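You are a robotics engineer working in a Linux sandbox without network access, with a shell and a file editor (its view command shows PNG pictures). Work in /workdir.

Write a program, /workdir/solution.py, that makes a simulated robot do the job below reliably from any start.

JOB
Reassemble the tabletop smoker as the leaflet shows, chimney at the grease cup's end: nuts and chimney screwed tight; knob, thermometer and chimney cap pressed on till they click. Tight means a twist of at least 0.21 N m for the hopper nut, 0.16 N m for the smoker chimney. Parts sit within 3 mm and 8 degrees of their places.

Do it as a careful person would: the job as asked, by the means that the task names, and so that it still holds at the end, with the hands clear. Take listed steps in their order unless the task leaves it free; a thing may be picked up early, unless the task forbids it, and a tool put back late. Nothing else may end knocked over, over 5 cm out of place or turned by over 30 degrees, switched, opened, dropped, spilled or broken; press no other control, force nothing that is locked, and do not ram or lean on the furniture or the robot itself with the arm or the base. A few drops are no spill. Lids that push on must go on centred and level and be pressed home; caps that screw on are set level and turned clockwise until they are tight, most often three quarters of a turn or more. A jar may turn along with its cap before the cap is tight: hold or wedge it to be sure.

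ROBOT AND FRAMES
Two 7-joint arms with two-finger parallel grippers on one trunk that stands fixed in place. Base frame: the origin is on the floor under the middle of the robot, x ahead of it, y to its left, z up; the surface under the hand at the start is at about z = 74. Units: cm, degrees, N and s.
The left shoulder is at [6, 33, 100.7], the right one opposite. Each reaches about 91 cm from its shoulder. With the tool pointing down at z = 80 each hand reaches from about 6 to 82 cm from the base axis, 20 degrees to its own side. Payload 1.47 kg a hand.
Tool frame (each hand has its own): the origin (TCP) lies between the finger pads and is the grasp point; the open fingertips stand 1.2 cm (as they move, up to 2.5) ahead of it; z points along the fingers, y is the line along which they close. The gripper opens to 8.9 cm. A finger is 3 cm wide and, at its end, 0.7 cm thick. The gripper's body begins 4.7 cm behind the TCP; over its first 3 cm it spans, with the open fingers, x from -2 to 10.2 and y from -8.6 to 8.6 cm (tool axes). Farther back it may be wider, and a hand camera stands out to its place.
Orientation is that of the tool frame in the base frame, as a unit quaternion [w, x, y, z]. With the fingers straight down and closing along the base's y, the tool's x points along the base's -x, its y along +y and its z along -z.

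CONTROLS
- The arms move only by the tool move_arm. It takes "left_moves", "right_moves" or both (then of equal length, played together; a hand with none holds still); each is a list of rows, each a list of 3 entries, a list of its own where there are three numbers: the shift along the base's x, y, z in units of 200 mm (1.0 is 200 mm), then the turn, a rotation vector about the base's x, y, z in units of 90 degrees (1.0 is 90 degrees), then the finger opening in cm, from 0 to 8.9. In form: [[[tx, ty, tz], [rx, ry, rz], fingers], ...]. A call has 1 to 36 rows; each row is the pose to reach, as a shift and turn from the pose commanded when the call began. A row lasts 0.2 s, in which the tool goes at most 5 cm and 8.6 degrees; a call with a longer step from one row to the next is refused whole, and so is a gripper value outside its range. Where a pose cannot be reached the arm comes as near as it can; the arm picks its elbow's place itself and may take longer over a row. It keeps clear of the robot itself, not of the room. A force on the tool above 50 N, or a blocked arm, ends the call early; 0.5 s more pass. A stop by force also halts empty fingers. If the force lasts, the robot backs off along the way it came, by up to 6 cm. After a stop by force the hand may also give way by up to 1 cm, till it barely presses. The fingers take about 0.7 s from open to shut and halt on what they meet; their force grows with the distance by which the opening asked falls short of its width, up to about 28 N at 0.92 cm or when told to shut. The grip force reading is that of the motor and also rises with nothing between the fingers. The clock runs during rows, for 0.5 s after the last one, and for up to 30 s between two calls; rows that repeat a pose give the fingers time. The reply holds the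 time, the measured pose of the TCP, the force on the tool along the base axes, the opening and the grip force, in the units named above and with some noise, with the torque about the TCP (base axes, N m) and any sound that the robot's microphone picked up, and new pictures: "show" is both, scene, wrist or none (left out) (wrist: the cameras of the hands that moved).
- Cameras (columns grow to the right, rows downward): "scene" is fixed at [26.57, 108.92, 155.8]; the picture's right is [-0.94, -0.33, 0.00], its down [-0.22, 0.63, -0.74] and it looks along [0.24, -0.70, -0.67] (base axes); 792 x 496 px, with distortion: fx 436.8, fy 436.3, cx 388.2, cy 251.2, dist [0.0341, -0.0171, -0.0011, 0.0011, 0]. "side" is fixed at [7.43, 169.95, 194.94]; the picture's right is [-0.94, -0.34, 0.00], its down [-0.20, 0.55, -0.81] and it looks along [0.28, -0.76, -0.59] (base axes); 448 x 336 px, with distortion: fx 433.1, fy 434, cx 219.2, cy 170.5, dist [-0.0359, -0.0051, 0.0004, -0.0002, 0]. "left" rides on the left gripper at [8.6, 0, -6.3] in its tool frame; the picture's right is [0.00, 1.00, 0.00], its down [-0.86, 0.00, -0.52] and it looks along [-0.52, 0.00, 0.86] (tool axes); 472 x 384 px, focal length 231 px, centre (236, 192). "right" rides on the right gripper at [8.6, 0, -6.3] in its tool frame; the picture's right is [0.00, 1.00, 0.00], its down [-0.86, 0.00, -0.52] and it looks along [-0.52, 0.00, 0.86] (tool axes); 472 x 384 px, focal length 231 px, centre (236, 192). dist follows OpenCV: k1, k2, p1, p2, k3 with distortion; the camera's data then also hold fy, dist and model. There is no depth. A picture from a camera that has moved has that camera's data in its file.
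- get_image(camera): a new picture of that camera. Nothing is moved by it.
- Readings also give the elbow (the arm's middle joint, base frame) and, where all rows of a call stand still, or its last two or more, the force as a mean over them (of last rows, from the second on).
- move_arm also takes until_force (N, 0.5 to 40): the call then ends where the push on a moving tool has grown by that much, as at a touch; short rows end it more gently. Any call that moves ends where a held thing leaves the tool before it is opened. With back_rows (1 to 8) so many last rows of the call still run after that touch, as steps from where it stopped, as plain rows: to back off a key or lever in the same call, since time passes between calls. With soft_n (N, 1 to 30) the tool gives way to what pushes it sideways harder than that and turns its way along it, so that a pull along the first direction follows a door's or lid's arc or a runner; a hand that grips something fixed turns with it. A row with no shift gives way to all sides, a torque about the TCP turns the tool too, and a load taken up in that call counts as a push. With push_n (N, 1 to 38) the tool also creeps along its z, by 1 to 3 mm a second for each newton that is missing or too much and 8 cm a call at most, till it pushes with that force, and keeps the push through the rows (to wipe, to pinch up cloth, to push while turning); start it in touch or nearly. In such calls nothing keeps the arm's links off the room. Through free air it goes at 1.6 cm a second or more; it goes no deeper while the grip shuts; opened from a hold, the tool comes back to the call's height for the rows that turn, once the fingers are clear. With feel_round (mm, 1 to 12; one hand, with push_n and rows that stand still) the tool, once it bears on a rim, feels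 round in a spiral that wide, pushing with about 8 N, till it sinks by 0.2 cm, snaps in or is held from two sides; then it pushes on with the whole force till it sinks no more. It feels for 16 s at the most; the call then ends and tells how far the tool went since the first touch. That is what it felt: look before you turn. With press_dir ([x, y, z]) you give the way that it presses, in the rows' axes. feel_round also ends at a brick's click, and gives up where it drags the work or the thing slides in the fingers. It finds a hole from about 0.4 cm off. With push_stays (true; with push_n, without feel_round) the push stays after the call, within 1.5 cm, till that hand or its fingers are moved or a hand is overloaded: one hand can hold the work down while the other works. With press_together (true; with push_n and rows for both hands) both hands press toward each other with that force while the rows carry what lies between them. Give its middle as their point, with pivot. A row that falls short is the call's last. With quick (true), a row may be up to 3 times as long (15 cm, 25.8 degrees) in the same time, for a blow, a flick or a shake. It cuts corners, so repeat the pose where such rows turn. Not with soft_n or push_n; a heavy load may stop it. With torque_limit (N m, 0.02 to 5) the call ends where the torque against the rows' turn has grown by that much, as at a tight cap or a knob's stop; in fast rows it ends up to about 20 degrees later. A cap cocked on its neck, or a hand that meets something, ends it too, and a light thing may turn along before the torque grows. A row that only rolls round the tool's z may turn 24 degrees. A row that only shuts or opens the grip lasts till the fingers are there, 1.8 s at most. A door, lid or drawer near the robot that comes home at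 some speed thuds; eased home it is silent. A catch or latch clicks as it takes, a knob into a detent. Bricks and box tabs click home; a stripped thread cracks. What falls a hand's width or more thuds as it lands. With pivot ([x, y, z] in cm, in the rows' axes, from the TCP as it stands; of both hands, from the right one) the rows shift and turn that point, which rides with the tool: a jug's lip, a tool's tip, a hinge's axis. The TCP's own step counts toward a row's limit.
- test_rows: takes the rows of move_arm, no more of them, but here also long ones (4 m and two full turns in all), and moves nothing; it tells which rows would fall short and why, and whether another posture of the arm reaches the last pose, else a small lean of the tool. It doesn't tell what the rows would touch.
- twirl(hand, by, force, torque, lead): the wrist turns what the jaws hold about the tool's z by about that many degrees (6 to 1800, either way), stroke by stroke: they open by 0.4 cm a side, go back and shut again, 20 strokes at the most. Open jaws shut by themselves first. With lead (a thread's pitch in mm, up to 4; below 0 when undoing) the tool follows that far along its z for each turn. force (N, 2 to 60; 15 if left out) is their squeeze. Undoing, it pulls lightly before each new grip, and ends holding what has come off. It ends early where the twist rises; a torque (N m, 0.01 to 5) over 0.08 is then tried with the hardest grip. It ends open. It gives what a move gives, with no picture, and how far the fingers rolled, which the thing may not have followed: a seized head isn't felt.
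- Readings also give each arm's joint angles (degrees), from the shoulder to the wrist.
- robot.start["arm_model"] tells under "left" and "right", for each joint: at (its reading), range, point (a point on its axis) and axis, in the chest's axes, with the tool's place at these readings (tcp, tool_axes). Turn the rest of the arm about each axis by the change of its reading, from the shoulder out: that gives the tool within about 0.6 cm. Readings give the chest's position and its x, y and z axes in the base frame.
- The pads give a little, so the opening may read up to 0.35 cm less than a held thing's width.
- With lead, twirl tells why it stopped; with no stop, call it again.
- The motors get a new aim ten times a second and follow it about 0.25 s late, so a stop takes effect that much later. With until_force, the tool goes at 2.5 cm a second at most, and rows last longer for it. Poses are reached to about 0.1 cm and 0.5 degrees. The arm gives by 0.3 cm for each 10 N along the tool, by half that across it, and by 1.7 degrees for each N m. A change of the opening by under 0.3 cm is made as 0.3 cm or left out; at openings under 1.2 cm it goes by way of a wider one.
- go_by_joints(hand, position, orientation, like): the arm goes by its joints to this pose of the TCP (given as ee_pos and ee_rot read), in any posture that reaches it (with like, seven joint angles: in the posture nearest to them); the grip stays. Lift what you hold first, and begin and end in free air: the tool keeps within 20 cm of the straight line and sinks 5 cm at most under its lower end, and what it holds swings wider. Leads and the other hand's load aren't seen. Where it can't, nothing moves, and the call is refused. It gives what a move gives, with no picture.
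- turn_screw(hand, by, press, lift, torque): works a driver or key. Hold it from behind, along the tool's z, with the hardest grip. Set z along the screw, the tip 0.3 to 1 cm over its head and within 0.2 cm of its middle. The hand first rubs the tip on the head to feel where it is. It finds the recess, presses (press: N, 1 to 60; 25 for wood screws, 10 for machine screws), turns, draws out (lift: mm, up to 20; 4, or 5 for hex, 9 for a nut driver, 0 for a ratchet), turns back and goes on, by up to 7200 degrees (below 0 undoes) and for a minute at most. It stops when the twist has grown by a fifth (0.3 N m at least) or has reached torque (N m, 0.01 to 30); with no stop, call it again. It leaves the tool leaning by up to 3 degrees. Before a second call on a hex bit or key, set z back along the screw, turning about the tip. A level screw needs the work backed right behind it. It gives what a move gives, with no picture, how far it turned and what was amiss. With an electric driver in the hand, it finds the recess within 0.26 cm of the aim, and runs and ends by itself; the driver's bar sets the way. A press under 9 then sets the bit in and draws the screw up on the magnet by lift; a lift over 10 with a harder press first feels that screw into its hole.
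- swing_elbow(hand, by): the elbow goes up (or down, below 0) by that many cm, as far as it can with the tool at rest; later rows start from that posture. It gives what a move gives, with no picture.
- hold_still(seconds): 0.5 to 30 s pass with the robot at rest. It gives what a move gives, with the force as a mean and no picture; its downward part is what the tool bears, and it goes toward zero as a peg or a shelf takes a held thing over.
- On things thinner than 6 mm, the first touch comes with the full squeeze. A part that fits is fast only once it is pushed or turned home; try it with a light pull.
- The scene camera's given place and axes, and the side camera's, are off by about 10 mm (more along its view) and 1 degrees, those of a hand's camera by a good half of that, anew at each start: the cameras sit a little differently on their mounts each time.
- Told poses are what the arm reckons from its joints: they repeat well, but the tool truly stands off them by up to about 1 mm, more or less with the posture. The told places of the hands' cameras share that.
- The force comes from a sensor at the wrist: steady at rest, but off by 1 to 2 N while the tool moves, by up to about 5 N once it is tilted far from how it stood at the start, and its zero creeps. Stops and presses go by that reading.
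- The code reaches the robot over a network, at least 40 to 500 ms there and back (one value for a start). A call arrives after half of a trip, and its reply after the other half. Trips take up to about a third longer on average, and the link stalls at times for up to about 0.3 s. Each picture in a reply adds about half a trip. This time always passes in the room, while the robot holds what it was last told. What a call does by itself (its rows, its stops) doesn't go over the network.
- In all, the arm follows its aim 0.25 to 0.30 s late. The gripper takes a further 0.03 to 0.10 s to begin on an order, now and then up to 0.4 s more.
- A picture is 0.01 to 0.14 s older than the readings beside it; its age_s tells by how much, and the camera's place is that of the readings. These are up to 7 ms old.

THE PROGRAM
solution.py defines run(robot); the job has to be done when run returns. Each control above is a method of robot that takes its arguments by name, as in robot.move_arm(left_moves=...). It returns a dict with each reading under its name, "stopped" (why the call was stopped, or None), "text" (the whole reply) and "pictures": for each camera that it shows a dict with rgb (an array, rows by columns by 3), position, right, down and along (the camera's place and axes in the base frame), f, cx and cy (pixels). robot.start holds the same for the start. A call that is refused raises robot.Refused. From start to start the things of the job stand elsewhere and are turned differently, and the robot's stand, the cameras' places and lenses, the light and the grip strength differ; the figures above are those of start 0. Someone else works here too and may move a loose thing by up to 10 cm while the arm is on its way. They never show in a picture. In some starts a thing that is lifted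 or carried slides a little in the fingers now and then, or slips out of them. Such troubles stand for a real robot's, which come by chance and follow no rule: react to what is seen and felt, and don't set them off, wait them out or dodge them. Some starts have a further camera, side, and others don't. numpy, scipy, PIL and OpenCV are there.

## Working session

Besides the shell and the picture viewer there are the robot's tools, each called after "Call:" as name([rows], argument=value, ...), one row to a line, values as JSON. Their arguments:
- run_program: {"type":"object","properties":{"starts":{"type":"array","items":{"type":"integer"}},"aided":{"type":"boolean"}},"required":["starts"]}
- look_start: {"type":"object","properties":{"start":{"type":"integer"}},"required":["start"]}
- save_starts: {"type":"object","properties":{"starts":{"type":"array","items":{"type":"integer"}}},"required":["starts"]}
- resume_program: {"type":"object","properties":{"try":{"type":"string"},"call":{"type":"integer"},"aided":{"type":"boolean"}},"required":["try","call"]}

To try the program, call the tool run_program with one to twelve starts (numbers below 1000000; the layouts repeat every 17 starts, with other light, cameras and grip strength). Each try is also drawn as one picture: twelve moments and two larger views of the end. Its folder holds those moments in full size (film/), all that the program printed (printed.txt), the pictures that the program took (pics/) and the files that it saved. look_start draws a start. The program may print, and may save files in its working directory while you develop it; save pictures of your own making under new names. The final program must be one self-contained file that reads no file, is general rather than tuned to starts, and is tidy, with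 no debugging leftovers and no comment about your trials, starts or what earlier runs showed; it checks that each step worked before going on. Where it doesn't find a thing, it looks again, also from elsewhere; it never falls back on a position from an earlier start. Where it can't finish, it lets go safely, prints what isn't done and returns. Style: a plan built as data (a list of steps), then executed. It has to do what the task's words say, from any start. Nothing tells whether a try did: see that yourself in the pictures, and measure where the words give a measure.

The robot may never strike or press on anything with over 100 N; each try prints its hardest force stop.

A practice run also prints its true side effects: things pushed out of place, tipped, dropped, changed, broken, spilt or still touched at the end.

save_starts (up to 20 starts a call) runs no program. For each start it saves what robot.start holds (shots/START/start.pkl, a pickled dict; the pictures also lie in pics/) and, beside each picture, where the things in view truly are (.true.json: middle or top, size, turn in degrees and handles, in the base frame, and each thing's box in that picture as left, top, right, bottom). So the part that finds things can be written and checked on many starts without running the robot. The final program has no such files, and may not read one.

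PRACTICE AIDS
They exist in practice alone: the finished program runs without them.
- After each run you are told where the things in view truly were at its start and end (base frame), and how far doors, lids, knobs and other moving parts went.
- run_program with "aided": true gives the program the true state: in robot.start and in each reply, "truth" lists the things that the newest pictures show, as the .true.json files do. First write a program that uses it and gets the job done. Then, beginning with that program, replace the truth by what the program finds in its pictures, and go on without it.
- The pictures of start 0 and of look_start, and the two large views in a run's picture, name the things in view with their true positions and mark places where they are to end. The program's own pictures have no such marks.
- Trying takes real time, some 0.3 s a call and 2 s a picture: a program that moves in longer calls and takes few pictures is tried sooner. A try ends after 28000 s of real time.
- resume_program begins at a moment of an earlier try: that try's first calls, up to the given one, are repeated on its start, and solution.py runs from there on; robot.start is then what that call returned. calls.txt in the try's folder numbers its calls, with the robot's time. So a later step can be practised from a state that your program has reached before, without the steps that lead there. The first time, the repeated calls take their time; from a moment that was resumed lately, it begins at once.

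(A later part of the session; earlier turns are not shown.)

```bash
cd /workdir && cat src/30_arm.py src/40_see.py
```

```text
# ---------------------------------------------------------------- arms

FINGERS_DOWN = np.diag([-1.0, 1.0, -1.0])
CAMERA = frame([8.6, 0, -6.3], np.array([[0, 1, 0], [-0.855, 0, -0.5185], [-0.5185, 0, 0.855]]).T)
CAMERA_PITCH = 31.2
WIDE = 8.9
WRIST_BACK, WRIST_ASIDE = 24.7, 7.6
NEAREST, FARTHEST = 19.0, 64.3


def tool_axes(roll, tilt=0.0):
    """The camera side faces away from the bearing `roll`; with a tilt the fingers point toward that bearing."""
    return turn([0, 0, roll]) @ turn([0, -tilt, 0]) @ FINGERS_DOWN


def roll_of(tools):
    """A tool's orientation is this roll about the vertical, followed by a lean."""
    across, along = tools[..., :3, 0], tools[..., :3, 2]
    return bearing(-across - along * across[..., 2:] / (1.000001 - along[..., 2:]))


def lean_of(tool):
    axis = np.cross(-UP, tool[:3, 2])
    return unit(axis) * np.degrees(np.arctan2(length(axis), -tool[2, 2]))


class Arm:
    """One arm: knows what it reaches and turns lists of poses into rows."""

    def __init__(self, robot, side):
        self.robot, self.side = robot, side
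        self.sign = 1 if side == "left" else -1
        self.shoulder = np.array(robot.start["chest position"]) + robot.start["arm_model"][side]["point"][0]
        self.opening, self.load, self.parked, self.clicked = WIDE, None, False, False
        self.mount, self.wood = np.eye(4), None
        self.read(robot.start)

    def read(self, reply):
        def reading(name):
            return np.array(reply[f"{self.side}_{name}"], float)

        self.reply = reply
        self.pose = frame(reading("ee_pos"), Rotation.from_quat(np.roll(reading("ee_rot"), -1)).as_matrix())
        self.gap, self.joints, self.elbow = float(reading("opening")), reading("joint angles"), reading("elbow")
        self.force = reading("mean force" if f"{self.side}_mean force" in reply else "wrist_force")
        self.torque = reading("wrist_torque")
        self.clicked |= "snap" in reply["text"] or "click" in reply["text"]
        near = self.middle_roll(self.pose) + self.sign * self.joints[6]
        self.roll = near + wrap(roll_of(self.pose) - near)

    def middle_roll(self, tools):
        """The roll at which the last joint is in the middle of its range; the elbow swings out across the chest."""
        azimuth = bearing(tools[..., :3, 3] - self.shoulder)
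        return azimuth + 180 + self.sign * 45 * ramp(-self.sign * azimuth, 35, 65)

    def roll_for(self, tool):
        middle = self.middle_roll(tool)
        return middle + wrap(roll_of(tool) - middle)

    def wrist(self, tools):
        return tools[..., :3, 3] - WRIST_BACK * tools[..., :3, 2]

    def spans(self, tools):
        """How far the arm is stretched at these poses, and the level distance of the wrist from the shoulder."""
        along, wrist = tools[..., :3, 2], self.wrist(tools) - self.shoulder
        inward = unit(along * (wrist * along).sum(-1, keepdims=True) - wrist)
        return np.linalg.norm(wrist + WRIST_ASIDE * inward, axis=-1), np.linalg.norm(wrist[..., :2], axis=-1)

    def strain(self, tools):
        """How awkward these poses are for the arm; infinite where they are out of its reach."""
        stretch, near = self.spans(tools)
        twist = np.abs(wrap(roll_of(tools) - self.middle_roll(tools)))
        across = ramp(-self.sign * bearing(tools[..., :3, 3] - self.shoulder), 45, 70)
        cost = 2 * ramp(stretch, 58, FARTHEST) + 2 * ramp(near, 25, NEAREST) + (twist / 120) ** 4 + twist / 400 + 4 * across
        return np.where((stretch < FARTHEST) & (near > NEAREST) & (twist < 150) & (tools[..., 2, 2] < -0.4), cost, np.inf)

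    def within_reach(self, tool):
        """The pose, moved toward or away from the shoulder as far as the arm needs it."""
        outward = heading(bearing(self.wrist(tool) - self.shoulder))
        for _ in range(4):
            stretch, near = self.spans(tool)
            tool = shifted(tool, outward * (max(NEAREST - near, 0) - max(stretch - FARTHEST, 0)))
        return tool

    def between(self, poses, step, angle):
        """Closely spaced (pose, unwrapped roll) pairs from the present pose through the given ones."""
        last, last_roll, path = self.pose, self.roll, []
        for pose in poses:
            lean0, lean1, change = lean_of(last), lean_of(pose), wrap(roll_of(pose) - last_roll)
            roll = last_roll + change if abs(change) < 25 else self.roll_for(pose)
            swing = np.hypot(length(lean1 - lean0), roll - last_roll)
            count = int(max(1, np.ceil(length(pose[:3, 3] - last[:3, 3]) / step), np.ceil(swing / angle)))
            for t in np.arange(1, count + 1) / count:
                now = last_roll + t * (roll - last_roll)
                axes = turn(lean0 + t * (lean1 - lean0)) @ tool_axes(now)
                path.append((frame(last[:3, 3] + t * (pose[:3, 3] - last[:3, 3]), axes), now))
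            last, last_roll = pose, roll
        return path

    def play(self, rows, **options):
        """One call with a row for each (pose, opening); tells whether the hand got to the last one."""
        moves = [[((pose[:3, 3] - self.pose[:3, 3]) / 20).tolist(), (turn_between(self.pose, pose) / 90).tolist(),
                  float(np.clip(opening, 0, WIDE))] for pose, opening in rows]
        self.parked, self.opening = False, moves[-1][2]
        self.read(self.robot.move_arm(**{self.side + "_moves": moves}, **options))
        return not self.reply["stopped"] and close_to(self.pose, rows[-1][0], 1.2, 6)

    def move(self, poses, opening=None, closing=None, step=4.5, angle=7.5, rest=0, **options):
        """Go through the poses; tells whether the hand got to the last one. `closing` sets the fingers there."""
        path = self.between(poses, step, angle)
        rows = [(*place, self.opening if opening is None else opening) for place in path + path[-1:] * rest]
        if closing is not None:
            rows.append((*path[-1], closing))
        while rows:
            count = max(1, sum(np.cumprod([abs(roll - self.roll) < 175 for _, roll, _ in rows[:36]])))
            now, rows = rows[:count], rows[count:]
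            if not self.play([(pose, fingers) for pose, _, fingers in now], **options):
                return False
        return True

    def stay(self, rows, opening=None, **options):
        return self.move([self.pose], opening, rest=rows - 1, **options)

    def rise(self, height, **options):
        return self.move([shifted(self.pose, height * UP)], **options)

    def raise_elbow(self):
        """Bring an elbow that has swung aside back over the line from the shoulder to the wrist."""
        if abs((self.elbow - self.shoulder) @ heading(bearing(self.wrist(self.pose) - self.shoulder) + 90)) > 9:
            self.read(self.robot.swing_elbow(hand=self.side, by=25))

    def straighten(self):
        """Take the plainest posture for the present pose."""
        like = self.joints * [0, 1, 0, 1, 0, 1, 1]
        like[0] = -self.sign * bearing(self.wrist(self.pose) - self.shoulder)
        with contextlib.suppress(self.robot.Refused):
            self.read(self.robot.go_by_joints(hand=self.side, position=self.reply[self.side + "_ee_pos"],
                                              orientation=self.reply[self.side + "_ee_rot"], like=like.tolist()))


# ---------------------------------------------------------------- pictures

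def colour_classes(tones):
    """How much each pixel looks like each colour; tones are log RGB relative to the table's wood."""
    light = (tones[..., 0] + tones[..., 1] + tones[..., 2]) / 3
    warm = (tones[..., 0] - tones[..., 2]) / 0.36
    reddish = tones[..., 0] - tones[..., 1] - 0.11 * warm
    wood = ramp(np.abs(warm), 0.45, 0.2) * ramp(np.abs(reddish), 0.1, 0.05) * ramp(light, -0.85, -0.55)
    red, blue = ramp(reddish, 0.06, 0.16), ramp(warm, -1.6, -2.2)
    grey = ramp(warm, -0.2, -0.5) * (1 - blue) * (1 - red)
    dark = np.maximum(ramp(light, -0.25, -0.6) * (1 - red) * (1 - blue), grey * ramp(light, 0.1, -0.25))
    return np.stack([np.maximum(wood, blue), grey * ramp(light, -1.2, -0.7), dark, red,
                     ramp(warm, 0.4, 0.9) * (1 - red), blue, grey * ramp(light, -0.1, 0.15)], -1)


def sample(image, pixels, kind=cv2.INTER_LINEAR):
    """The image's values at an array of pixel positions."""
    flat = np.clip(pixels.reshape(len(pixels), -1, 2), -9, 999).astype(np.float32)
    values = cv2.remap(image, flat, None, kind, borderMode=cv2.BORDER_REPLICATE)
    return values.reshape(pixels.shape[:-1] + image.shape[2:])


class View:
    """A wrist camera's picture, with the camera's place."""

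    def __init__(self, arm):
        picture = arm.reply["pictures"][arm.side]
        axes = Rotation.from_matrix(np.array([picture[k] for k in ("right", "down", "along")]).T).as_matrix()
        self.arm, self.tool, self.gap, self.rgb = arm, arm.pose, arm.gap, picture["rgb"]
        self.told = frame(picture["position"], axes)
        self.focal, self.centre = picture["f"], np.array([picture["cx"], picture["cy"]]) - 0.5
        self.update()

    def update(self):
        """Apply the arm's present idea of the camera's mount."""
        self.pose = self.told @ self.arm.mount
        self.eye, self.back = self.pose[:3, 3], inverse(self.pose)
        self.clear = np.zeros(self.rgb.shape[:2], np.uint8)
        self.clear[3:-3, 3:-3] = 1
        for _, rings in hand(self.gap, 0.12):
            corners = self.pixels(carry(self.tool, rings.reshape(-1, 3)))
            cv2.fillConvexPoly(self.clear, cv2.convexHull(np.clip(corners, -3000, 3000).astype(np.int32)), 0)

    def pixels(self, points):
        local = carry(self.back, points)
        return local[..., :2] / np.maximum(local[..., 2:], 0.5) * self.focal + self.centre

    def shows(self, points, blockers=()):
        """Which points are in the picture, behind neither the fingers nor one of the (solid, pose) blockers."""
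        seen = sample(self.clear, self.pixels(points), cv2.INTER_NEAREST) > 0
        rays = unit(points - self.eye)
        for solid, pose in blockers if seen.any() else ():
            middle = carry(pose, solid.middle) - self.eye
            near = seen & (middle @ middle - (rays @ middle) ** 2 < solid.bound ** 2)
            if near.any():
                back = inverse(pose)
                seen[near] = ~solid.hides(carry(back, self.eye), carry(back, points[near]))
        return seen

    def tones(self):
        return cv2.LUT(self.rgb, np.log(np.arange(256.0) + 4).astype(np.float32)) - self.arm.wood

    def flat(self, image, corner, cell, size):
        """The image drawn onto a level grid with rows along x and columns along y."""
        lens = np.array([[self.focal, 0, self.centre[0]], [0, self.focal, self.centre[1]], [0, 0, 1]])
        grid = np.array([[0, cell, corner[0]], [cell, 0, corner[1]], [0, 0, corner[2]], [0, 0, 1]])
        flags = cv2.INTER_LINEAR | cv2.WARP_INVERSE_MAP
        return cv2.warpPerspective(image, lens @ self.back[:3] @ grid, size[::-1], flags=flags)


def wood_tone(views):
    """Log RGB of the table's wood as one camera sees it."""
    tones = np.concatenate([np.log(cv2.blur(view.rgb, (3, 3))[view.clear > 0][::11] + 4.0) for view in views])
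    hues, middle = tones[:, [0, 2]] - tones[:, 1:2], np.array([0.11, -0.25])
    for width in (0.12, 0.08, 0.05):
        wooden = (np.linalg.norm(hues - middle, axis=1) < width) & (tones[:, 1] > np.percentile(tones[:, 1], 35))
        middle = np.median(hues[wooden], 0)
    return (np.median(tones[wooden, 1]) + np.array([middle[0], 0, middle[1]])).astype(np.float32)


def mount_from_features(views):
    """The camera's offset on its mount that makes the rays to matched features meet."""
    finder, rays, marks, pairs = cv2.SIFT_create(contrastThreshold=0.015), [], [], []
    for view in views:
        grey = (255 * (cv2.cvtColor(view.rgb, cv2.COLOR_RGB2GRAY) / 255) ** 0.7).astype(np.uint8)
        spots, found = finder.detectAndCompute(grey, cv2.erode(view.clear, np.ones((15, 15))))
        spots = (np.array([spot.pt for spot in spots]).reshape(-1, 2) - 0.25 - view.centre) / view.focal
        rays.append(np.c_[spots, np.ones(len(spots))])
        marks.append(np.sqrt(found / found.sum(1, keepdims=True)) if len(spots) > 2 else None)
    for i, j in itertools.combinations([k for k, found in enumerate(marks) if found is not None], 2):
        distance = np.sqrt(np.maximum(2 - 2 * marks[i] @ marks[j].T, 0))
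        best, ranked = distance.argmin(1), np.sort(distance, 1)
        good = (ranked[:, 0] < 0.75 * ranked[:, 1]) & (distance.argmin(0)[best] == np.arange(len(best)))
        pairs += [(i, j, rays[i][k], rays[j][best[k]]) for k in np.flatnonzero(good)]
    first, second, rays_a, rays_b = map(np.array, zip(*pairs))
    told = np.array([view.told for view in views])

    def meeting(change):
        poses = told @ nudged(np.eye(4), change)
        a, b, base = poses[first, :3, :3], poses[second, :3, :3], poses[second, :3, 3] - poses[first, :3, 3]
        ray_a, ray_b = np.einsum("nij,nj->ni", a, rays_a), np.einsum("nij,nj->ni", b, rays_b)
        line_a = np.einsum("nji,nj->ni", a, np.cross(base, ray_b))
        line_b = np.einsum("nji,nj->ni", b, np.cross(base, ray_a))
        miss = (rays_a * line_a).sum(1) / np.linalg.norm(np.c_[line_a[:, :2], line_b[:, :2]], axis=1)
        normal = np.cross(ray_a, ray_b)
        depth = (np.cross(base, ray_b) * normal).sum(1) / (normal * normal).sum(1)
        return miss * views[0].focal, poses[first, 2, 3] + depth * ray_a[:, 2], depth

    change = np.zeros(6)
    miss, height, depth = meeting(change)
    sound = (np.abs(miss) < 16) & (depth > 5) & (np.abs(height - TABLE - 12) < 18)
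    for scale in (4, 2, 1, 0.5):
        change = least_squares(lambda c: np.r_[meeting(c)[0][sound], 0.7 * c], change, loss="cauchy", f_scale=scale).x
    return nudged(np.eye(4), change)


# ---------------------------------------------------------------- fitting a solid to edges

def outline_in(view, solid, pose, blockers):
    """The points of a solid's outline that a picture shows, and the outline's direction there."""
    if view.shows(carry(pose, solid.probes)).any():
        spacing = length(carry(pose, solid.middle) - view.eye) / 130 * max(1, solid.radius / 5) ** 0.7
        points, along = solid.outline_points(carry(inverse(pose), view.eye), spacing)
        if len(points):
            seen = view.shows(carry(pose, points), blockers)
            return carry(pose, points[seen]), along[seen] @ pose[:3, :3].T
    return np.zeros((0, 3)), np.zeros((0, 3))


def pad_edges(view):
    """Points on the edges of the finger pads that stand out against the table, and the edges' direction."""
    corner = np.array([-1.5, view.gap / 2 + 0.025, fingertip(view.gap) - 0.05])
    along = np.repeat([[1, 0, 0], [0, 0, -1]], 12, 0)
    points = corner + along * np.tile(np.linspace(0.4, 2.6, 12), 2)[:, None]
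    return carry(view.tool, np.r_[points, points * [1, -1, 1]]), np.r_[along, along] @ view.tool[:3, :3].T


def edge_profiles(view, points, along, origin, reach):
    """For points on an outline: the contrast across it in half pixels, and the pixels per shift and turn."""
    steps = np.arange(-reach - 1, reach + 1.01, 0.5)
    if not len(points):
        return np.zeros((0, len(steps) - 2)), np.zeros((0, 6))
    pixels = view.pixels(points)
    tangent = unit(view.pixels(points + 0.05 * along) - pixels)
    normal = tangent[:, ::-1] * [-1, 1]
    strips = pixels[:, None, None] + steps[:, None, None] * normal[:, None, None]
    strips = strips + np.array([[-1], [0], [1]]) * tangent[:, None, None]
    profile = (sample(view.rgb, strips, cv2.INTER_CUBIC) / np.float32(255)).mean(2) ** 0.8
    profile += 1.5 * (profile - profile.mean(2, keepdims=True))
    rates = np.stack([((view.pixels(points + 0.01 * axis) - pixels) * normal).sum(1) / 0.01 for axis in np.eye(3)], 1)
    return (np.linalg.norm(profile[:, 2:] - profile[:, :-2], axis=2),
            np.c_[rates, np.radians(np.cross(points - origin, rates))])


def solid_profiles(views, solid, pose, reach, blockers):
    each = [edge_profiles(view, *outline_in(view, solid, pose, blockers), pose[:3, 3], reach) for view in views]
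    return tuple(map(np.concatenate, zip(*each)))


def nearest_edges(contrast, rates):
    """For each profile: the pixels to the likeliest edge and its weight; the rates pass through."""
    before, middle, after = contrast[:, :-2], contrast[:, 1:-1], contrast[:, 2:]
    reach = (middle.shape[1] + 1) / 4
    steps = np.arange(middle.shape[1]) / 2 - reach + 0.5
    appeal = np.sqrt(middle) * (middle >= after) * (middle > before) * np.exp(-0.5 * (steps / (0.6 * reach)) ** 2)
    best = np.arange(len(rates)), appeal.argmax(1)
    before, middle, after = before[best], middle[best], after[best]
    misses = steps[best[1]] + 0.25 * (before - after) / np.minimum(before - 2 * middle + after, -1e-6)
    weights = (appeal[best] > 0) * middle ** 2 / (middle ** 2 + 0.05 ** 2)
    return misses * (weights > 0), weights, rates


def lock_on(solid, pose, views, freedom, blockers, reach):
    """Of many trial steps, in units of the expected spread, the one that puts the outline on the most contrast."""
    contrast, rates = solid_profiles(views, solid, pose, reach, blockers)
    best = np.zeros(freedom.shape[1])
    if len(rates) < 10:
        return best
    contrast, rates = thinned(350, contrast / (contrast + 0.1), (2 * rates @ freedom).astype(np.float32))
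    contrast[:, [0, -1]] = contrast.mean()
    starts = np.arange(len(rates)) * contrast.shape[1]
    dice = np.random.default_rng(0).standard_normal((1500, len(best))).astype(np.float32)

    def worth(trials):
        places = np.clip(trials.astype(np.float32) @ rates.T + (2 * reach + 1.5), 0, contrast.shape[1] - 1)
        return contrast.ravel()[places.astype(np.int32) + starts].mean(1) - 0.003 * (trials ** 2).sum(1)

    trials = dice
    for width in (0.3, 0.1):
        leaders = trials[np.argsort(worth(trials))[-8:]]
        trials = np.r_[leaders, (leaders + width * dice[:400].reshape(50, 8, -1)).reshape(400, -1)]
    return trials[worth(trials).argmax()].astype(float)


def robust_step(rates, misses, weights, reach, so_far):
    """Least squares that discounts stray edges; the unknowns are in units of their expected spread."""
    step = np.zeros(rates.shape[1])
    for _ in range(5):
        trust = weights / (1 + ((misses - rates @ step) / (0.3 * reach)) ** 2) / reach ** 2
        step = np.linalg.solve(rates.T @ (rates * trust[:, None]) + np.eye(len(step)), rates.T @ (trust * misses) - so_far)
    return step


def spread(shift=(0, 0, 0), turns=(0, 0, 0), axes=np.eye(3), lever=(0, 0, 0)):
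    """The expected shifts and turns of a pose, as columns; the lever leads from the turns' pivot to its origin."""
    sizes, modes = np.r_[shift, turns], np.kron(np.eye(2), axes)
    modes[:3, 3:] = np.radians(np.cross(axes.T, lever)).T
    return (modes * sizes)[:, sizes > 0]


def fit(solid, pose, views, freedom, blockers=(), search=14):
    """The pose that lays the solid's outline on the pictures' edges, and the share of the outline that has an edge."""
    so_far = lock_on(solid, pose, views, freedom, blockers, search) if search else np.zeros(freedom.shape[1])
    pose = nudged(pose, freedom @ so_far)
    for reach in (3, 2, 1.5):
        misses, weights, rates = nearest_edges(*solid_profiles(views, solid, pose, reach, blockers))
        step = robust_step(rates @ freedom, misses, weights, reach, so_far)
        pose, so_far = nudged(pose, freedom @ step), so_far + step
    left = misses - rates @ freedom @ step
    return pose, float((weights * np.exp(-0.5 * (left / 0.6) ** 2)).sum() / (len(left) + 8))


# ---------------------------------------------------------------- searching the table

class Chart:
    """Several pictures merged into plans of the table at any height: colours and the direction of edges."""

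    def __init__(self, views, low, high, cell):
        self.low, self.cell, self.layers, self.views = np.array(low, float), cell, {}, views
        self.size = tuple(int(n) for n in np.ceil((np.array(high) - low) / cell))
        self.free = np.ones(self.size, bool)

    def layer(self, height):
        if height not in self.layers:
            total, weight = np.zeros(self.size + (9,), np.float32), np.full(self.size, 0.05, np.float32)
            for view in self.views:
                above = view.eye[2] - height
                centre = (view.eye[:2] - self.low) / self.cell
                low = np.clip(centre - 1.3 * above / self.cell, 0, self.size).astype(int)
                high = np.clip(centre + 1.3 * above / self.cell, 0, self.size).astype(int)
                if min(high - low) < 3:
                    continue
                grid = [*(self.low + low * self.cell), height], self.cell, tuple((high - low).tolist())
                tones = view.flat(cv2.GaussianBlur(view.tones(), (0, 0), 0.4 * self.cell * view.focal / above), *grid)
                x, y = (np.arange(low[k], high[k], dtype=np.float32) - np.float32(centre[k]) for k in (0, 1))
                steep = 1 / (1 + (x[:, None] ** 2 + y ** 2) * np.float32(self.cell / above) ** 2) ** 3
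                steep *= cv2.erode(view.flat(view.clear, *grid), np.ones((3, 3)))
                dx, dy = (cv2.Sobel(tones, cv2.CV_32F, k, 1 - k, scale=0.25) for k in (0, 1))
                xx, yy, xy = (np.einsum("ijk,ijk->ij", a, b) for a, b in ((dx, dx), (dy, dy), (dx, dy)))
                edges = np.stack([xx - yy, 2 * xy], -1) / (xx + yy + 0.06)[..., None]
                part = slice(low[0], high[0]), slice(low[1], high[1])
                total[part] += steep[..., None] * np.concatenate([colour_classes(tones), edges], -1)
                weight[part] += steep
            total /= weight[..., None]
            total[~self.free] = 0.6 * np.eye(9)[WOOD]
            self.layers[height] = (total * 127).astype(np.int8).transpose(2, 0, 1).copy()
        return self.layers[height]

    def tally(self, points, channels, factors):
        """For each cell the weighted sum of the layers at these points, taken from that cell."""
        total = np.zeros(self.size, np.float32)
        rows, columns = self.size
        for (x, y, z), channel, factor in zip(points, channels, factors):
            i, j = int(round(x / self.cell)), int(round(y / self.cell))
            if abs(i) < rows and abs(j) < columns:
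                layer = self.layer(TABLE + round((z - TABLE) / (2.5 * self.cell)) * 2.5 * self.cell)[channel]
                total[max(-i, 0):rows - i, max(-j, 0):columns - j] += (
                    np.float32(factor / 127) * layer[max(i, 0):rows + i, max(j, 0):columns + j])
        return total

    def places(self):
        return self.low + self.cell * np.stack(np.indices(self.size), -1)

    def inside(self, polygon):
        """Which cells lie in a polygon."""
        corners = np.round((np.asarray(polygon)[:, :2] - self.low) / self.cell)[:, ::-1].astype(np.int32)
        return cv2.fillPoly(np.zeros(self.size, np.uint8), [corners], 1) > 0

    def candidates(self, solid, rest, period, where):
        """The likeliest (score, pose) pairs, in the given cells, of a solid that rests in the given way."""
        (edges, along), (skin, colours), ground = plan_marks(solid, rest)
        extent = np.linalg.norm(edges[:, :2], axis=1).max()
        best, yaws = np.full(self.size, -9, np.float32), np.zeros(self.size)
        for yaw in np.arange(0, period, np.degrees(1.6 * self.cell / extent)) if period else [0]:
            pose = at(0, 0, TABLE, yaw)
            twice = np.radians(2 * yaw) + 2 * np.arctan2(along[:, 1], along[:, 0])
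            score = self.tally(carry(pose, np.r_[edges, edges]), np.repeat([7, 8], len(edges)),
                               -np.r_[np.cos(twice), np.sin(twice)] / len(edges))
            score += 0.25
            score *= 0.1 + self.tally(carry(pose, skin), colours, np.full(len(skin), 1 / len(skin)))
            score *= 0.4 + self.tally(carry(pose, ground), [WOOD] * len(ground), np.full(len(ground), 1 / len(ground)))
            yaws[score > best], best = yaw, np.maximum(best, score)
        apart = np.ones((5 + 2 * int(min(extent, 5) / 3 / self.cell),) * 2)
        peaks = np.argwhere(where & (best == cv2.dilate(best * where, apart)))
        peaks = peaks[np.argsort(-best[tuple(peaks.T)])[:7]]
        return [(float(best[i, j]), at(*(self.low + self.cell * np.array([i, j])), TABLE, yaws[i, j]) @ rest) for i, j in peaks]


def score_of(guess):
    return guess[0]


def thinned(count, *arrays):
    keep = np.unique((np.arange(count) * 0.618034 % 1 * len(arrays[0])).astype(int))
    return [array[keep] for array in arrays]


def footprint(solid, pose):
    return cv2.convexHull(carry(pose, solid.vertices)[:, :2].astype(np.float32))[:, 0]


def plan_marks(solid, rest):
    """What a solid at rest shows from above: points on its edges, on its skin and on the table around it."""
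    eye = carry(inverse(rest), 400 * UP)
    edges, along = solid.outline_points(eye, solid.radius / 25)
    skin, colours = solid.surface_points(300)
    seen = ~solid.hides(eye, skin, 0.02)
    rim = footprint(solid, rest) @ np.eye(2, 3)
    ground = np.concatenate([np.linspace(a, b, 1 + int(length(b - a) / 0.4), False) for a, b in zip(rim, np.roll(rim, 1, 0))])
    low, seen = edges[:, 2] < 14, seen & (skin[:, 2] < 14)
    return (thinned(70, carry(rest, edges[low]), along[low] @ rest[:3, :3].T), thinned(24, carry(rest, skin[seen]), colours[seen]),
            thinned(20, ground + unit(ground - ground.mean(0)) * (0.8 + solid.radius / 15))[0])


def colour_match(solid, pose, views, blockers=()):
    """How well the pictures show the solid's colours at this pose."""
    skin, colours = solid.surface_points(120)
    matches = [np.zeros(3)]
    for view in views:
        seen = view.shows(carry(pose, skin), blockers) & ~solid.hides(carry(inverse(pose), view.eye), skin, 0.02)
        if seen.any():
            tones = np.log(sample(view.rgb, view.pixels(carry(pose, skin[seen]))) + 4.0) - view.arm.wood
            classes = colour_classes(tones)
            classes[:, STEEL] = np.maximum(classes[:, STEEL], 0.5 * classes[:, [WOOD, DARK]].max(1))
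            matches.append(classes[np.arange(len(tones)), colours[seen]])
    return float(np.concatenate(matches).mean())


def best_views(views, solid, pose, count, blockers=()):
    """The pictures that show most of a solid, from near by and from above."""
    points = carry(pose, solid.probes)
    worth = [view.shows(points, blockers).mean() * (view.eye[2] - pose[2, 3]) / length(view.eye - pose[:3, 3]) ** 2
             for view in views]
    return [views[k] for k in np.argsort(worth)[::-1][:count] if worth[k] > 0.4 * max(worth)]


def camera_rates(view, pose, rates):
    """From the pixels per shift and turn of a solid: those per shift and turn of the camera, in its own axes."""
    turning = rates[:, 3:] + np.radians(np.cross(pose[:3, 3] - view.eye, rates[:, :3]))
    return -np.c_[rates[:, :3] @ view.pose[:3, :3], turning @ view.pose[:3, :3]]
```

```bash
cd /workdir && cat src/50_scene.py
```

```text
# ---------------------------------------------------------------- what lies where

WORKSPACE = (10, -85), (125, 95)
SEARCH_ORDER = (["smoker", "hood"],
                ["pan", "grate", "grate", "hopper", "cover", "guard", "baffle", "cradle", "stand"],
                ["leaflet"],
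                ["nut", "nut", "motor", "fan", "knob", "cup", "pot", "plate", "cap", "thermometer", "chimney"],
                ["auger"])
FIXTURES = ("leaflet", "cradle", "stand")
Guess = namedtuple("Guess", "score pose kind")


class Thing:
    def __init__(self, kind, pose):
        self.kind, self.solid, self.pose = kind, SOLIDS[kind], pose
        self.lost = self.askew = self.seated = False
        self.shunned = []
        # While it is held: the arm, the kind of pinch, the tool's pose in the plain frame, the thing's own pose in
        # that frame, and how it appeared in the tool's frame when it was gripped.
        self.holder = self.pinch = self.grip = self.spin = self.seen = None

    @property
    def hold(self):
        """The held thing's pose in the tool's frame."""
        return inverse(self.grip) @ self.spin

    @property
    def middle(self):
        return carry(self.pose, self.solid.middle)

    @property
    def plain_pose(self):
        """The pose without the spin about a round thing's axis, which makes no difference to a grip."""
        if self.kind == "auger":
            side = unit(np.cross(UP, self.pose[:3, 0]))
            return frame(self.pose[:3, 3], np.array([self.pose[:3, 0], side, np.cross(self.pose[:3, 0], side)]).T)
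        if self.kind in ROUND:
            axis = self.pose[:3, 2]
            side = unit(np.cross(UP, axis) if tilt_of(self.pose) > 15 else np.cross(axis, [1, 0, 0]))
            return frame(self.pose[:3, 3], np.array([np.cross(side, axis), side, axis]).T)
        return self.pose

    def covers(self, point):
        return cv2.pointPolygonTest(footprint(self.solid, self.pose), tuple(map(float, point[:2])), False) > 0


def resting_freedom(kind, pose, scale=1.0, askew=False):
    """How a thing at rest may differ from a pose; the auger may lean on its cradle and slip along its thread."""
    solid = SOLIDS[kind]
    shift, lever = scale * min(0.2 + solid.radius / 25, 0.7), pose[:3, 3] - carry(pose, solid.middle)
    angle = min(np.degrees(shift / solid.radius), 6)
    if kind == "auger":
        return np.c_[spread([shift] * 3, (0, 5 * scale, 3 * scale), turn([0, 0, yaw_of(pose)])),
                     np.kron([1, 200], pose[:3, 0]) * shift]
    if askew:
        return spread([shift] * 3, [1.3 * angle] * 3, lever=lever)
    return spread((shift, shift, 0), (0, 0, angle), lever=lever)


def between_ends(pose, views, blockers):
    """The auger's pose, screwed along its thread to where the pictures show the ends of its shaft."""
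    shifts, window = np.arange(-3, 3, 0.02), np.r_[np.linspace(0.2, 1, 30), np.linspace(-1, -0.2, 30)]
    steps = np.zeros(len(shifts))
    for view, k in itertools.product(views, SIGNS):
        end, axis = carry(pose, [4.93 * k, 0, 0]), pose[:3, 0]
        sight = end - view.eye
        points = end - 0.3 * np.sign(k * axis @ sight) * unit(sight - axis * (axis @ sight)) + shifts[:, None] * axis
        steel = colour_classes(sample(view.tones(), view.pixels(points)))[:, STEEL]
        seen = np.convolve(view.shows(points, blockers), np.ones(len(window)), "same") == len(window)
        steps += k * seen * np.convolve(steel, window[::-1], "same")
    return nudged(pose, np.kron([1, 200], pose[:3, 0]) * shifts[(steps - 0.5 * np.abs(shifts)).argmax()])


class Relief:
    """The heights of things on a grid, as they are and widened by three margins."""
    CELL = 0.25
    EXACT, CLOSE, NEAR, FAR = range(4)

    def __init__(self, placed):
        self.size = (np.subtract(*WORKSPACE[::-1]) / self.CELL).astype(int)
        heights = np.full(self.size.prod(), TABLE, np.float32)
        for solid, pose in placed:
            points = carry(pose, solid.dust)
            points = points[np.argsort(points[:, 2])]
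            cells = self.cells(points)
            heights[cells] = np.maximum(heights[cells], points[:, 2])
        discs = [cv2.getStructuringElement(cv2.MORPH_ELLIPSE, (n, n)) for n in (1, 5, 11, 23)]
        self.maps = [cv2.dilate(heights.reshape(self.size), disc).ravel() for disc in discs]

    def cells(self, points):
        i, j = (np.clip((points[..., k] - WORKSPACE[0][k]) / self.CELL, 0, self.size[k] - 1).astype(np.int32) for k in (0, 1))
        return i * self.size[1] + j

    def depths(self, tools, body):
        """For each margin and each pose, how deep the body's points lie under the heights."""
        result = [np.zeros((4, 0))]
        for k in range(0, len(tools), 200):
            some = tools[k:k + 200].astype(np.float32)
            points = body @ some[:, :3, :3].transpose(0, 2, 1) + some[:, None, :3, 3]
            cells = self.cells(points)
            result.append([(heights[cells] - points[..., 2]).max(1) for heights in self.maps])
        return np.concatenate(result, 1)

    def forearm_depth(self, arm, tools):
        share = np.linspace(0, 0.6, 14)[:, None]
        points = arm.wrist(tools)[:, None] * (1 - share) + arm.shoulder * share
        return (self.maps[self.FAR][self.cells(points)] + 6.5 - points[..., 2]).max(1)


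def chart_cell(kind):
    radius = SOLIDS[kind].radius
    return 0.3 if radius < 5.5 else 0.5 if radius < 12 else 0.9


class Scene:
    def __init__(self):
        self.things, self.table, self.level = [], None, TABLE

    def all(self, kind):
        return [thing for thing in self.things if thing.kind == kind]

    def standing(self, *but):
        return [thing for thing in self.things if thing not in but and not thing.holder and not thing.lost]

    def blockers(self, *but):
        return [(thing.solid, thing.pose) for thing in self.standing(*but)]

    def find_table(self, views):
        chart = Chart(views, *WORKSPACE, 0.5)
        wood = (chart.layer(TABLE)[WOOD] - chart.layer(TABLE)[BLUE] > 90).astype(np.uint8)
        wood = cv2.morphologyEx(wood, cv2.MORPH_OPEN, np.ones((5, 5)))
        _, labels, sizes, _ = cv2.connectedComponentsWithStats(wood)
        cells = np.argwhere((sizes[:, cv2.CC_STAT_AREA] > 150)[labels] & (wood > 0))
        self.table = cv2.boxPoints(cv2.minAreaRect((chart.low + chart.cell * cells).astype(np.float32)))

    def judge(self, kind, pose, views, but=None, askew=False):
        """Fit a thing near a pose, and tell how convincing that is."""
        solid, blockers = SOLIDS[kind], self.blockers(but)
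        views = best_views(views, solid, pose, 3, blockers)
        if not views:
            return Guess(0.0, pose, kind)
        for _ in range(2 if askew or kind in ("auger", "leaflet") else 1):
            pose, edges = fit(solid, pose, views, resting_freedom(kind, pose, 1, askew), blockers)
        return Guess(edges * (0.3 + 0.7 * colour_match(solid, pose, views, blockers)), pose, kind)

    def polish(self, guess, views, but=None, askew=False):
        """Start the fit again from poses round about, for as long as that makes it better."""
        for _ in range(4 if guess.score < 0.6 else 0):
            steps = resting_freedom(guess.kind, guess.pose, 1, askew).T
            best = max((self.judge(guess.kind, nudged(guess.pose, k * step), views, but, askew)
                        for step in steps for k in (3, -3)), key=score_of)
            if best.score < guess.score + 0.02:
                break
            guess = best
        return guess

    def search(self, kinds, views, low, high, but=None, fallen=False):
        """Look for things of these kinds where no other thing is; gives the best explanation, thing by thing."""
        charts, guesses = {}, []
        for kind in sorted(set(kinds)):
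            solid, cell = SOLIDS[kind], chart_cell(kind)
            if cell not in charts:
                charts[cell] = chart = Chart(views, low, high, cell)
                chart.free = cv2.dilate(chart.inside(self.table).astype(np.uint8), np.ones((3, 3))) > 0
                for thing in self.standing(but):
                    if thing.kind != "cradle":
                        chart.free &= ~chart.inside(footprint(thing.solid, thing.pose))
            for rest, period in RESTS[kind] + FALLEN.get(kind, []) * fallen:
                found = charts[cell].candidates(solid, rest, period, charts[cell].free)
                poses = [pose for score, pose in found if score > 0.4 * found[0][0]]
                if period == 360 and kind in ("hood", "chimney", "cup", "pot"):
                    poses += [turned_about(pose, carry(pose, solid.middle), 180) for pose in poses]
                guesses += [self.judge(kind, pose, views, but) for pose in poses]
        wanted, result = list(kinds), []
        taken = [thing for thing in self.standing(but) if thing.kind not in ("cradle", "stand")]
        for guess in sorted(guesses, key=score_of, reverse=True):
            thing = Thing(guess.kind, guess.pose)
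            if guess.kind in wanted and guess.score > 0.15 and not any(t.covers(thing.middle) or thing.covers(t.middle) for t in taken):
                wanted.remove(guess.kind)
                taken.append(thing)
                result.append(self.polish(guess, views, but))
        return result

    def search_on_top(self, thing, views, low, high):
        """Look for a thing that has come to lie on or against other things."""
        chart, relief = Chart(views, low, high, chart_cell(thing.kind)), Relief(self.blockers(thing))
        support = relief.maps[Relief.CLOSE if thing.solid.radius < 3.5 else Relief.NEAR][relief.cells(chart.places())] - TABLE
        steps, counts = np.unique(np.round(support / 0.7), return_counts=True)
        found = []
        for step in steps[np.argsort(-counts)[:9]]:
            where = (np.round(support / 0.7) == step) & chart.inside(self.table)
            for rest, period in RESTS[thing.kind] + FALLEN.get(thing.kind, []) if where.any() else ():
                found += chart.candidates(thing.solid, at(z=np.median(support[where])) @ rest, period, where)[:2]
        guesses = [self.judge(thing.kind, pose, views, thing, True) for _, pose in sorted(found, key=score_of)[-14:]]
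        return [self.polish(max(guesses, key=score_of), views, thing, True)] if guesses else []

    def find_again(self, thing, views, low, high):
        """Look for a lost thing within these bounds; tells whether it was found."""
        found = [(guess, False) for guess in self.search([thing.kind], views, low, high, thing, True)]
        if not found or found[0][0].score < 0.5:
            found += [(guess, True) for guess in self.search_on_top(thing, views, low, high)]
        LOG.note("FIND", thing.kind, [(round(g.score, 2), g.pose[:3, 3].round(1), round(tilt_of(g.pose)), a) for g, a in found])
        if found:
            guess, askew = max(found, key=lambda pair: pair[0].score - 0.07 * pair[1])
            if guess.score > 0.3:
                thing.pose, thing.askew, thing.lost = guess.pose, askew, False
        return not thing.lost

    def refine(self, thing, views):
        """Fit a thing anew in pictures from close by; tells whether it is there."""
        kind, blockers = thing.kind, self.blockers(thing)
        guess = self.polish(self.judge(kind, thing.pose, views, thing, thing.askew), views, thing, thing.askew)
        if thing.solid.radius < 5.5 and not thing.askew:
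            near = self.search([kind], views, thing.middle[:2] - 9, thing.middle[:2] + 9, thing)
            guess = max([guess] + [other._replace(score=other.score - 0.08) for other in near], key=score_of)
        freedom = np.c_[resting_freedom(kind, guess.pose, 0.5, thing.askew), spread((0, 0, 0.04))]
        pose, _ = fit(thing.solid, guess.pose, views, freedom, blockers, 0)
        if kind == "auger" and not thing.askew:
            pose = between_ends(pose, views, blockers)
        LOG.note("REFINE", kind, "score %.2f" % guess.score, "moved", (pose[:3, 3] - thing.pose[:3, 3]).round(2), "at", carry(pose, thing.solid.middle).round(2))
        if guess.score > 0.3:
            thing.pose = pose
        return guess.score > 0.3

    def survey(self, views):
        """Find all things afresh; tells whether the smoker and every part were seen well."""
        self.find_table(views)
        self.things, doubts = [], 0
        for kinds in SEARCH_ORDER:
            found = self.search(kinds, views, self.table.min(0) - 6, self.table.max(0) + 6)
            LOG.note("FOUND", [(g.kind, round(g.score, 2)) for g in found])
            self.things += [Thing(guess.kind, guess.pose) for guess in found]
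            doubts += sum(kind not in FIXTURES for kind in kinds)
            doubts -= sum(guess.kind not in FIXTURES and guess.score > 0.29 for guess in found)
        return not doubts

    def blind_spot(self, views, low, high, tried):
        """The place on the table, within the bounds, that the pictures show worst."""
        chart, relief = Chart([], low, high, 3.0), Relief(self.blockers())
        places = chart.places().reshape(-1, 2)
        points = np.c_[places, relief.maps[Relief.EXACT][relief.cells(places)] + 0.5]
        shown = np.zeros(len(points))
        for view in views:
            shown += view.shows(points, self.blockers()) * unit(view.eye - points)[:, 2] ** 4
        for point in tried:
            shown += ramp(np.linalg.norm(points - point, axis=1), 12, 4)
        need = np.exp(-2 * shown).reshape(chart.size) * chart.inside(self.table) * (points[:, 2] < TABLE + 22).reshape(chart.size)
        return points[cv2.GaussianBlur(need, (0, 0), 1.7, borderType=cv2.BORDER_CONSTANT).argmax()]

    def adjust(self, views, arms):
        """Refine the cameras' mounts and the poses of all things together."""
        things = [thing for thing in self.things if thing.kind not in FIXTURES + ("auger",)]
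        so_far = np.zeros(13 + 3 * len(things))
        for reach in (4, 3, 2, 1.5, 1.2):
            rows = []
            for view, (k, thing) in itertools.product(views, enumerate(things + [None])):
                if thing:
                    pose, found = thing.pose, solid_profiles([view], thing.solid, thing.pose, reach, self.blockers(thing))
                else:
                    pose, found = view.tool, edge_profiles(view, *pad_edges(view), view.tool[:3, 3], reach)
                misses, weights, rates = nearest_edges(*found)
                whole, first = np.zeros((len(misses), len(so_far)), np.float32), 6 * arms.index(view.arm)
                whole[:, first:first + 6] = camera_rates(view, pose, rates)
                if thing:
                    whole[:, [13 + 3 * k, 14 + 3 * k, 12, 15 + 3 * k]] = rates[:, [0, 1, 2, 5]]
                rows.append((whole, misses, weights))
            step = robust_step(*map(np.concatenate, zip(*rows)), reach, so_far)
            so_far += step
            for k, arm in enumerate(arms):
                arm.mount = arm.mount @ nudged(np.eye(4), step[6 * k:6 * k + 6])
            for thing, (x, y, yaw) in zip(things, step[13:].reshape(-1, 3)):
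                thing.pose = nudged(thing.pose, np.array([x, y, step[12], 0, 0, yaw]))
            self.level += step[12]
            for view in views:
                view.update()
```

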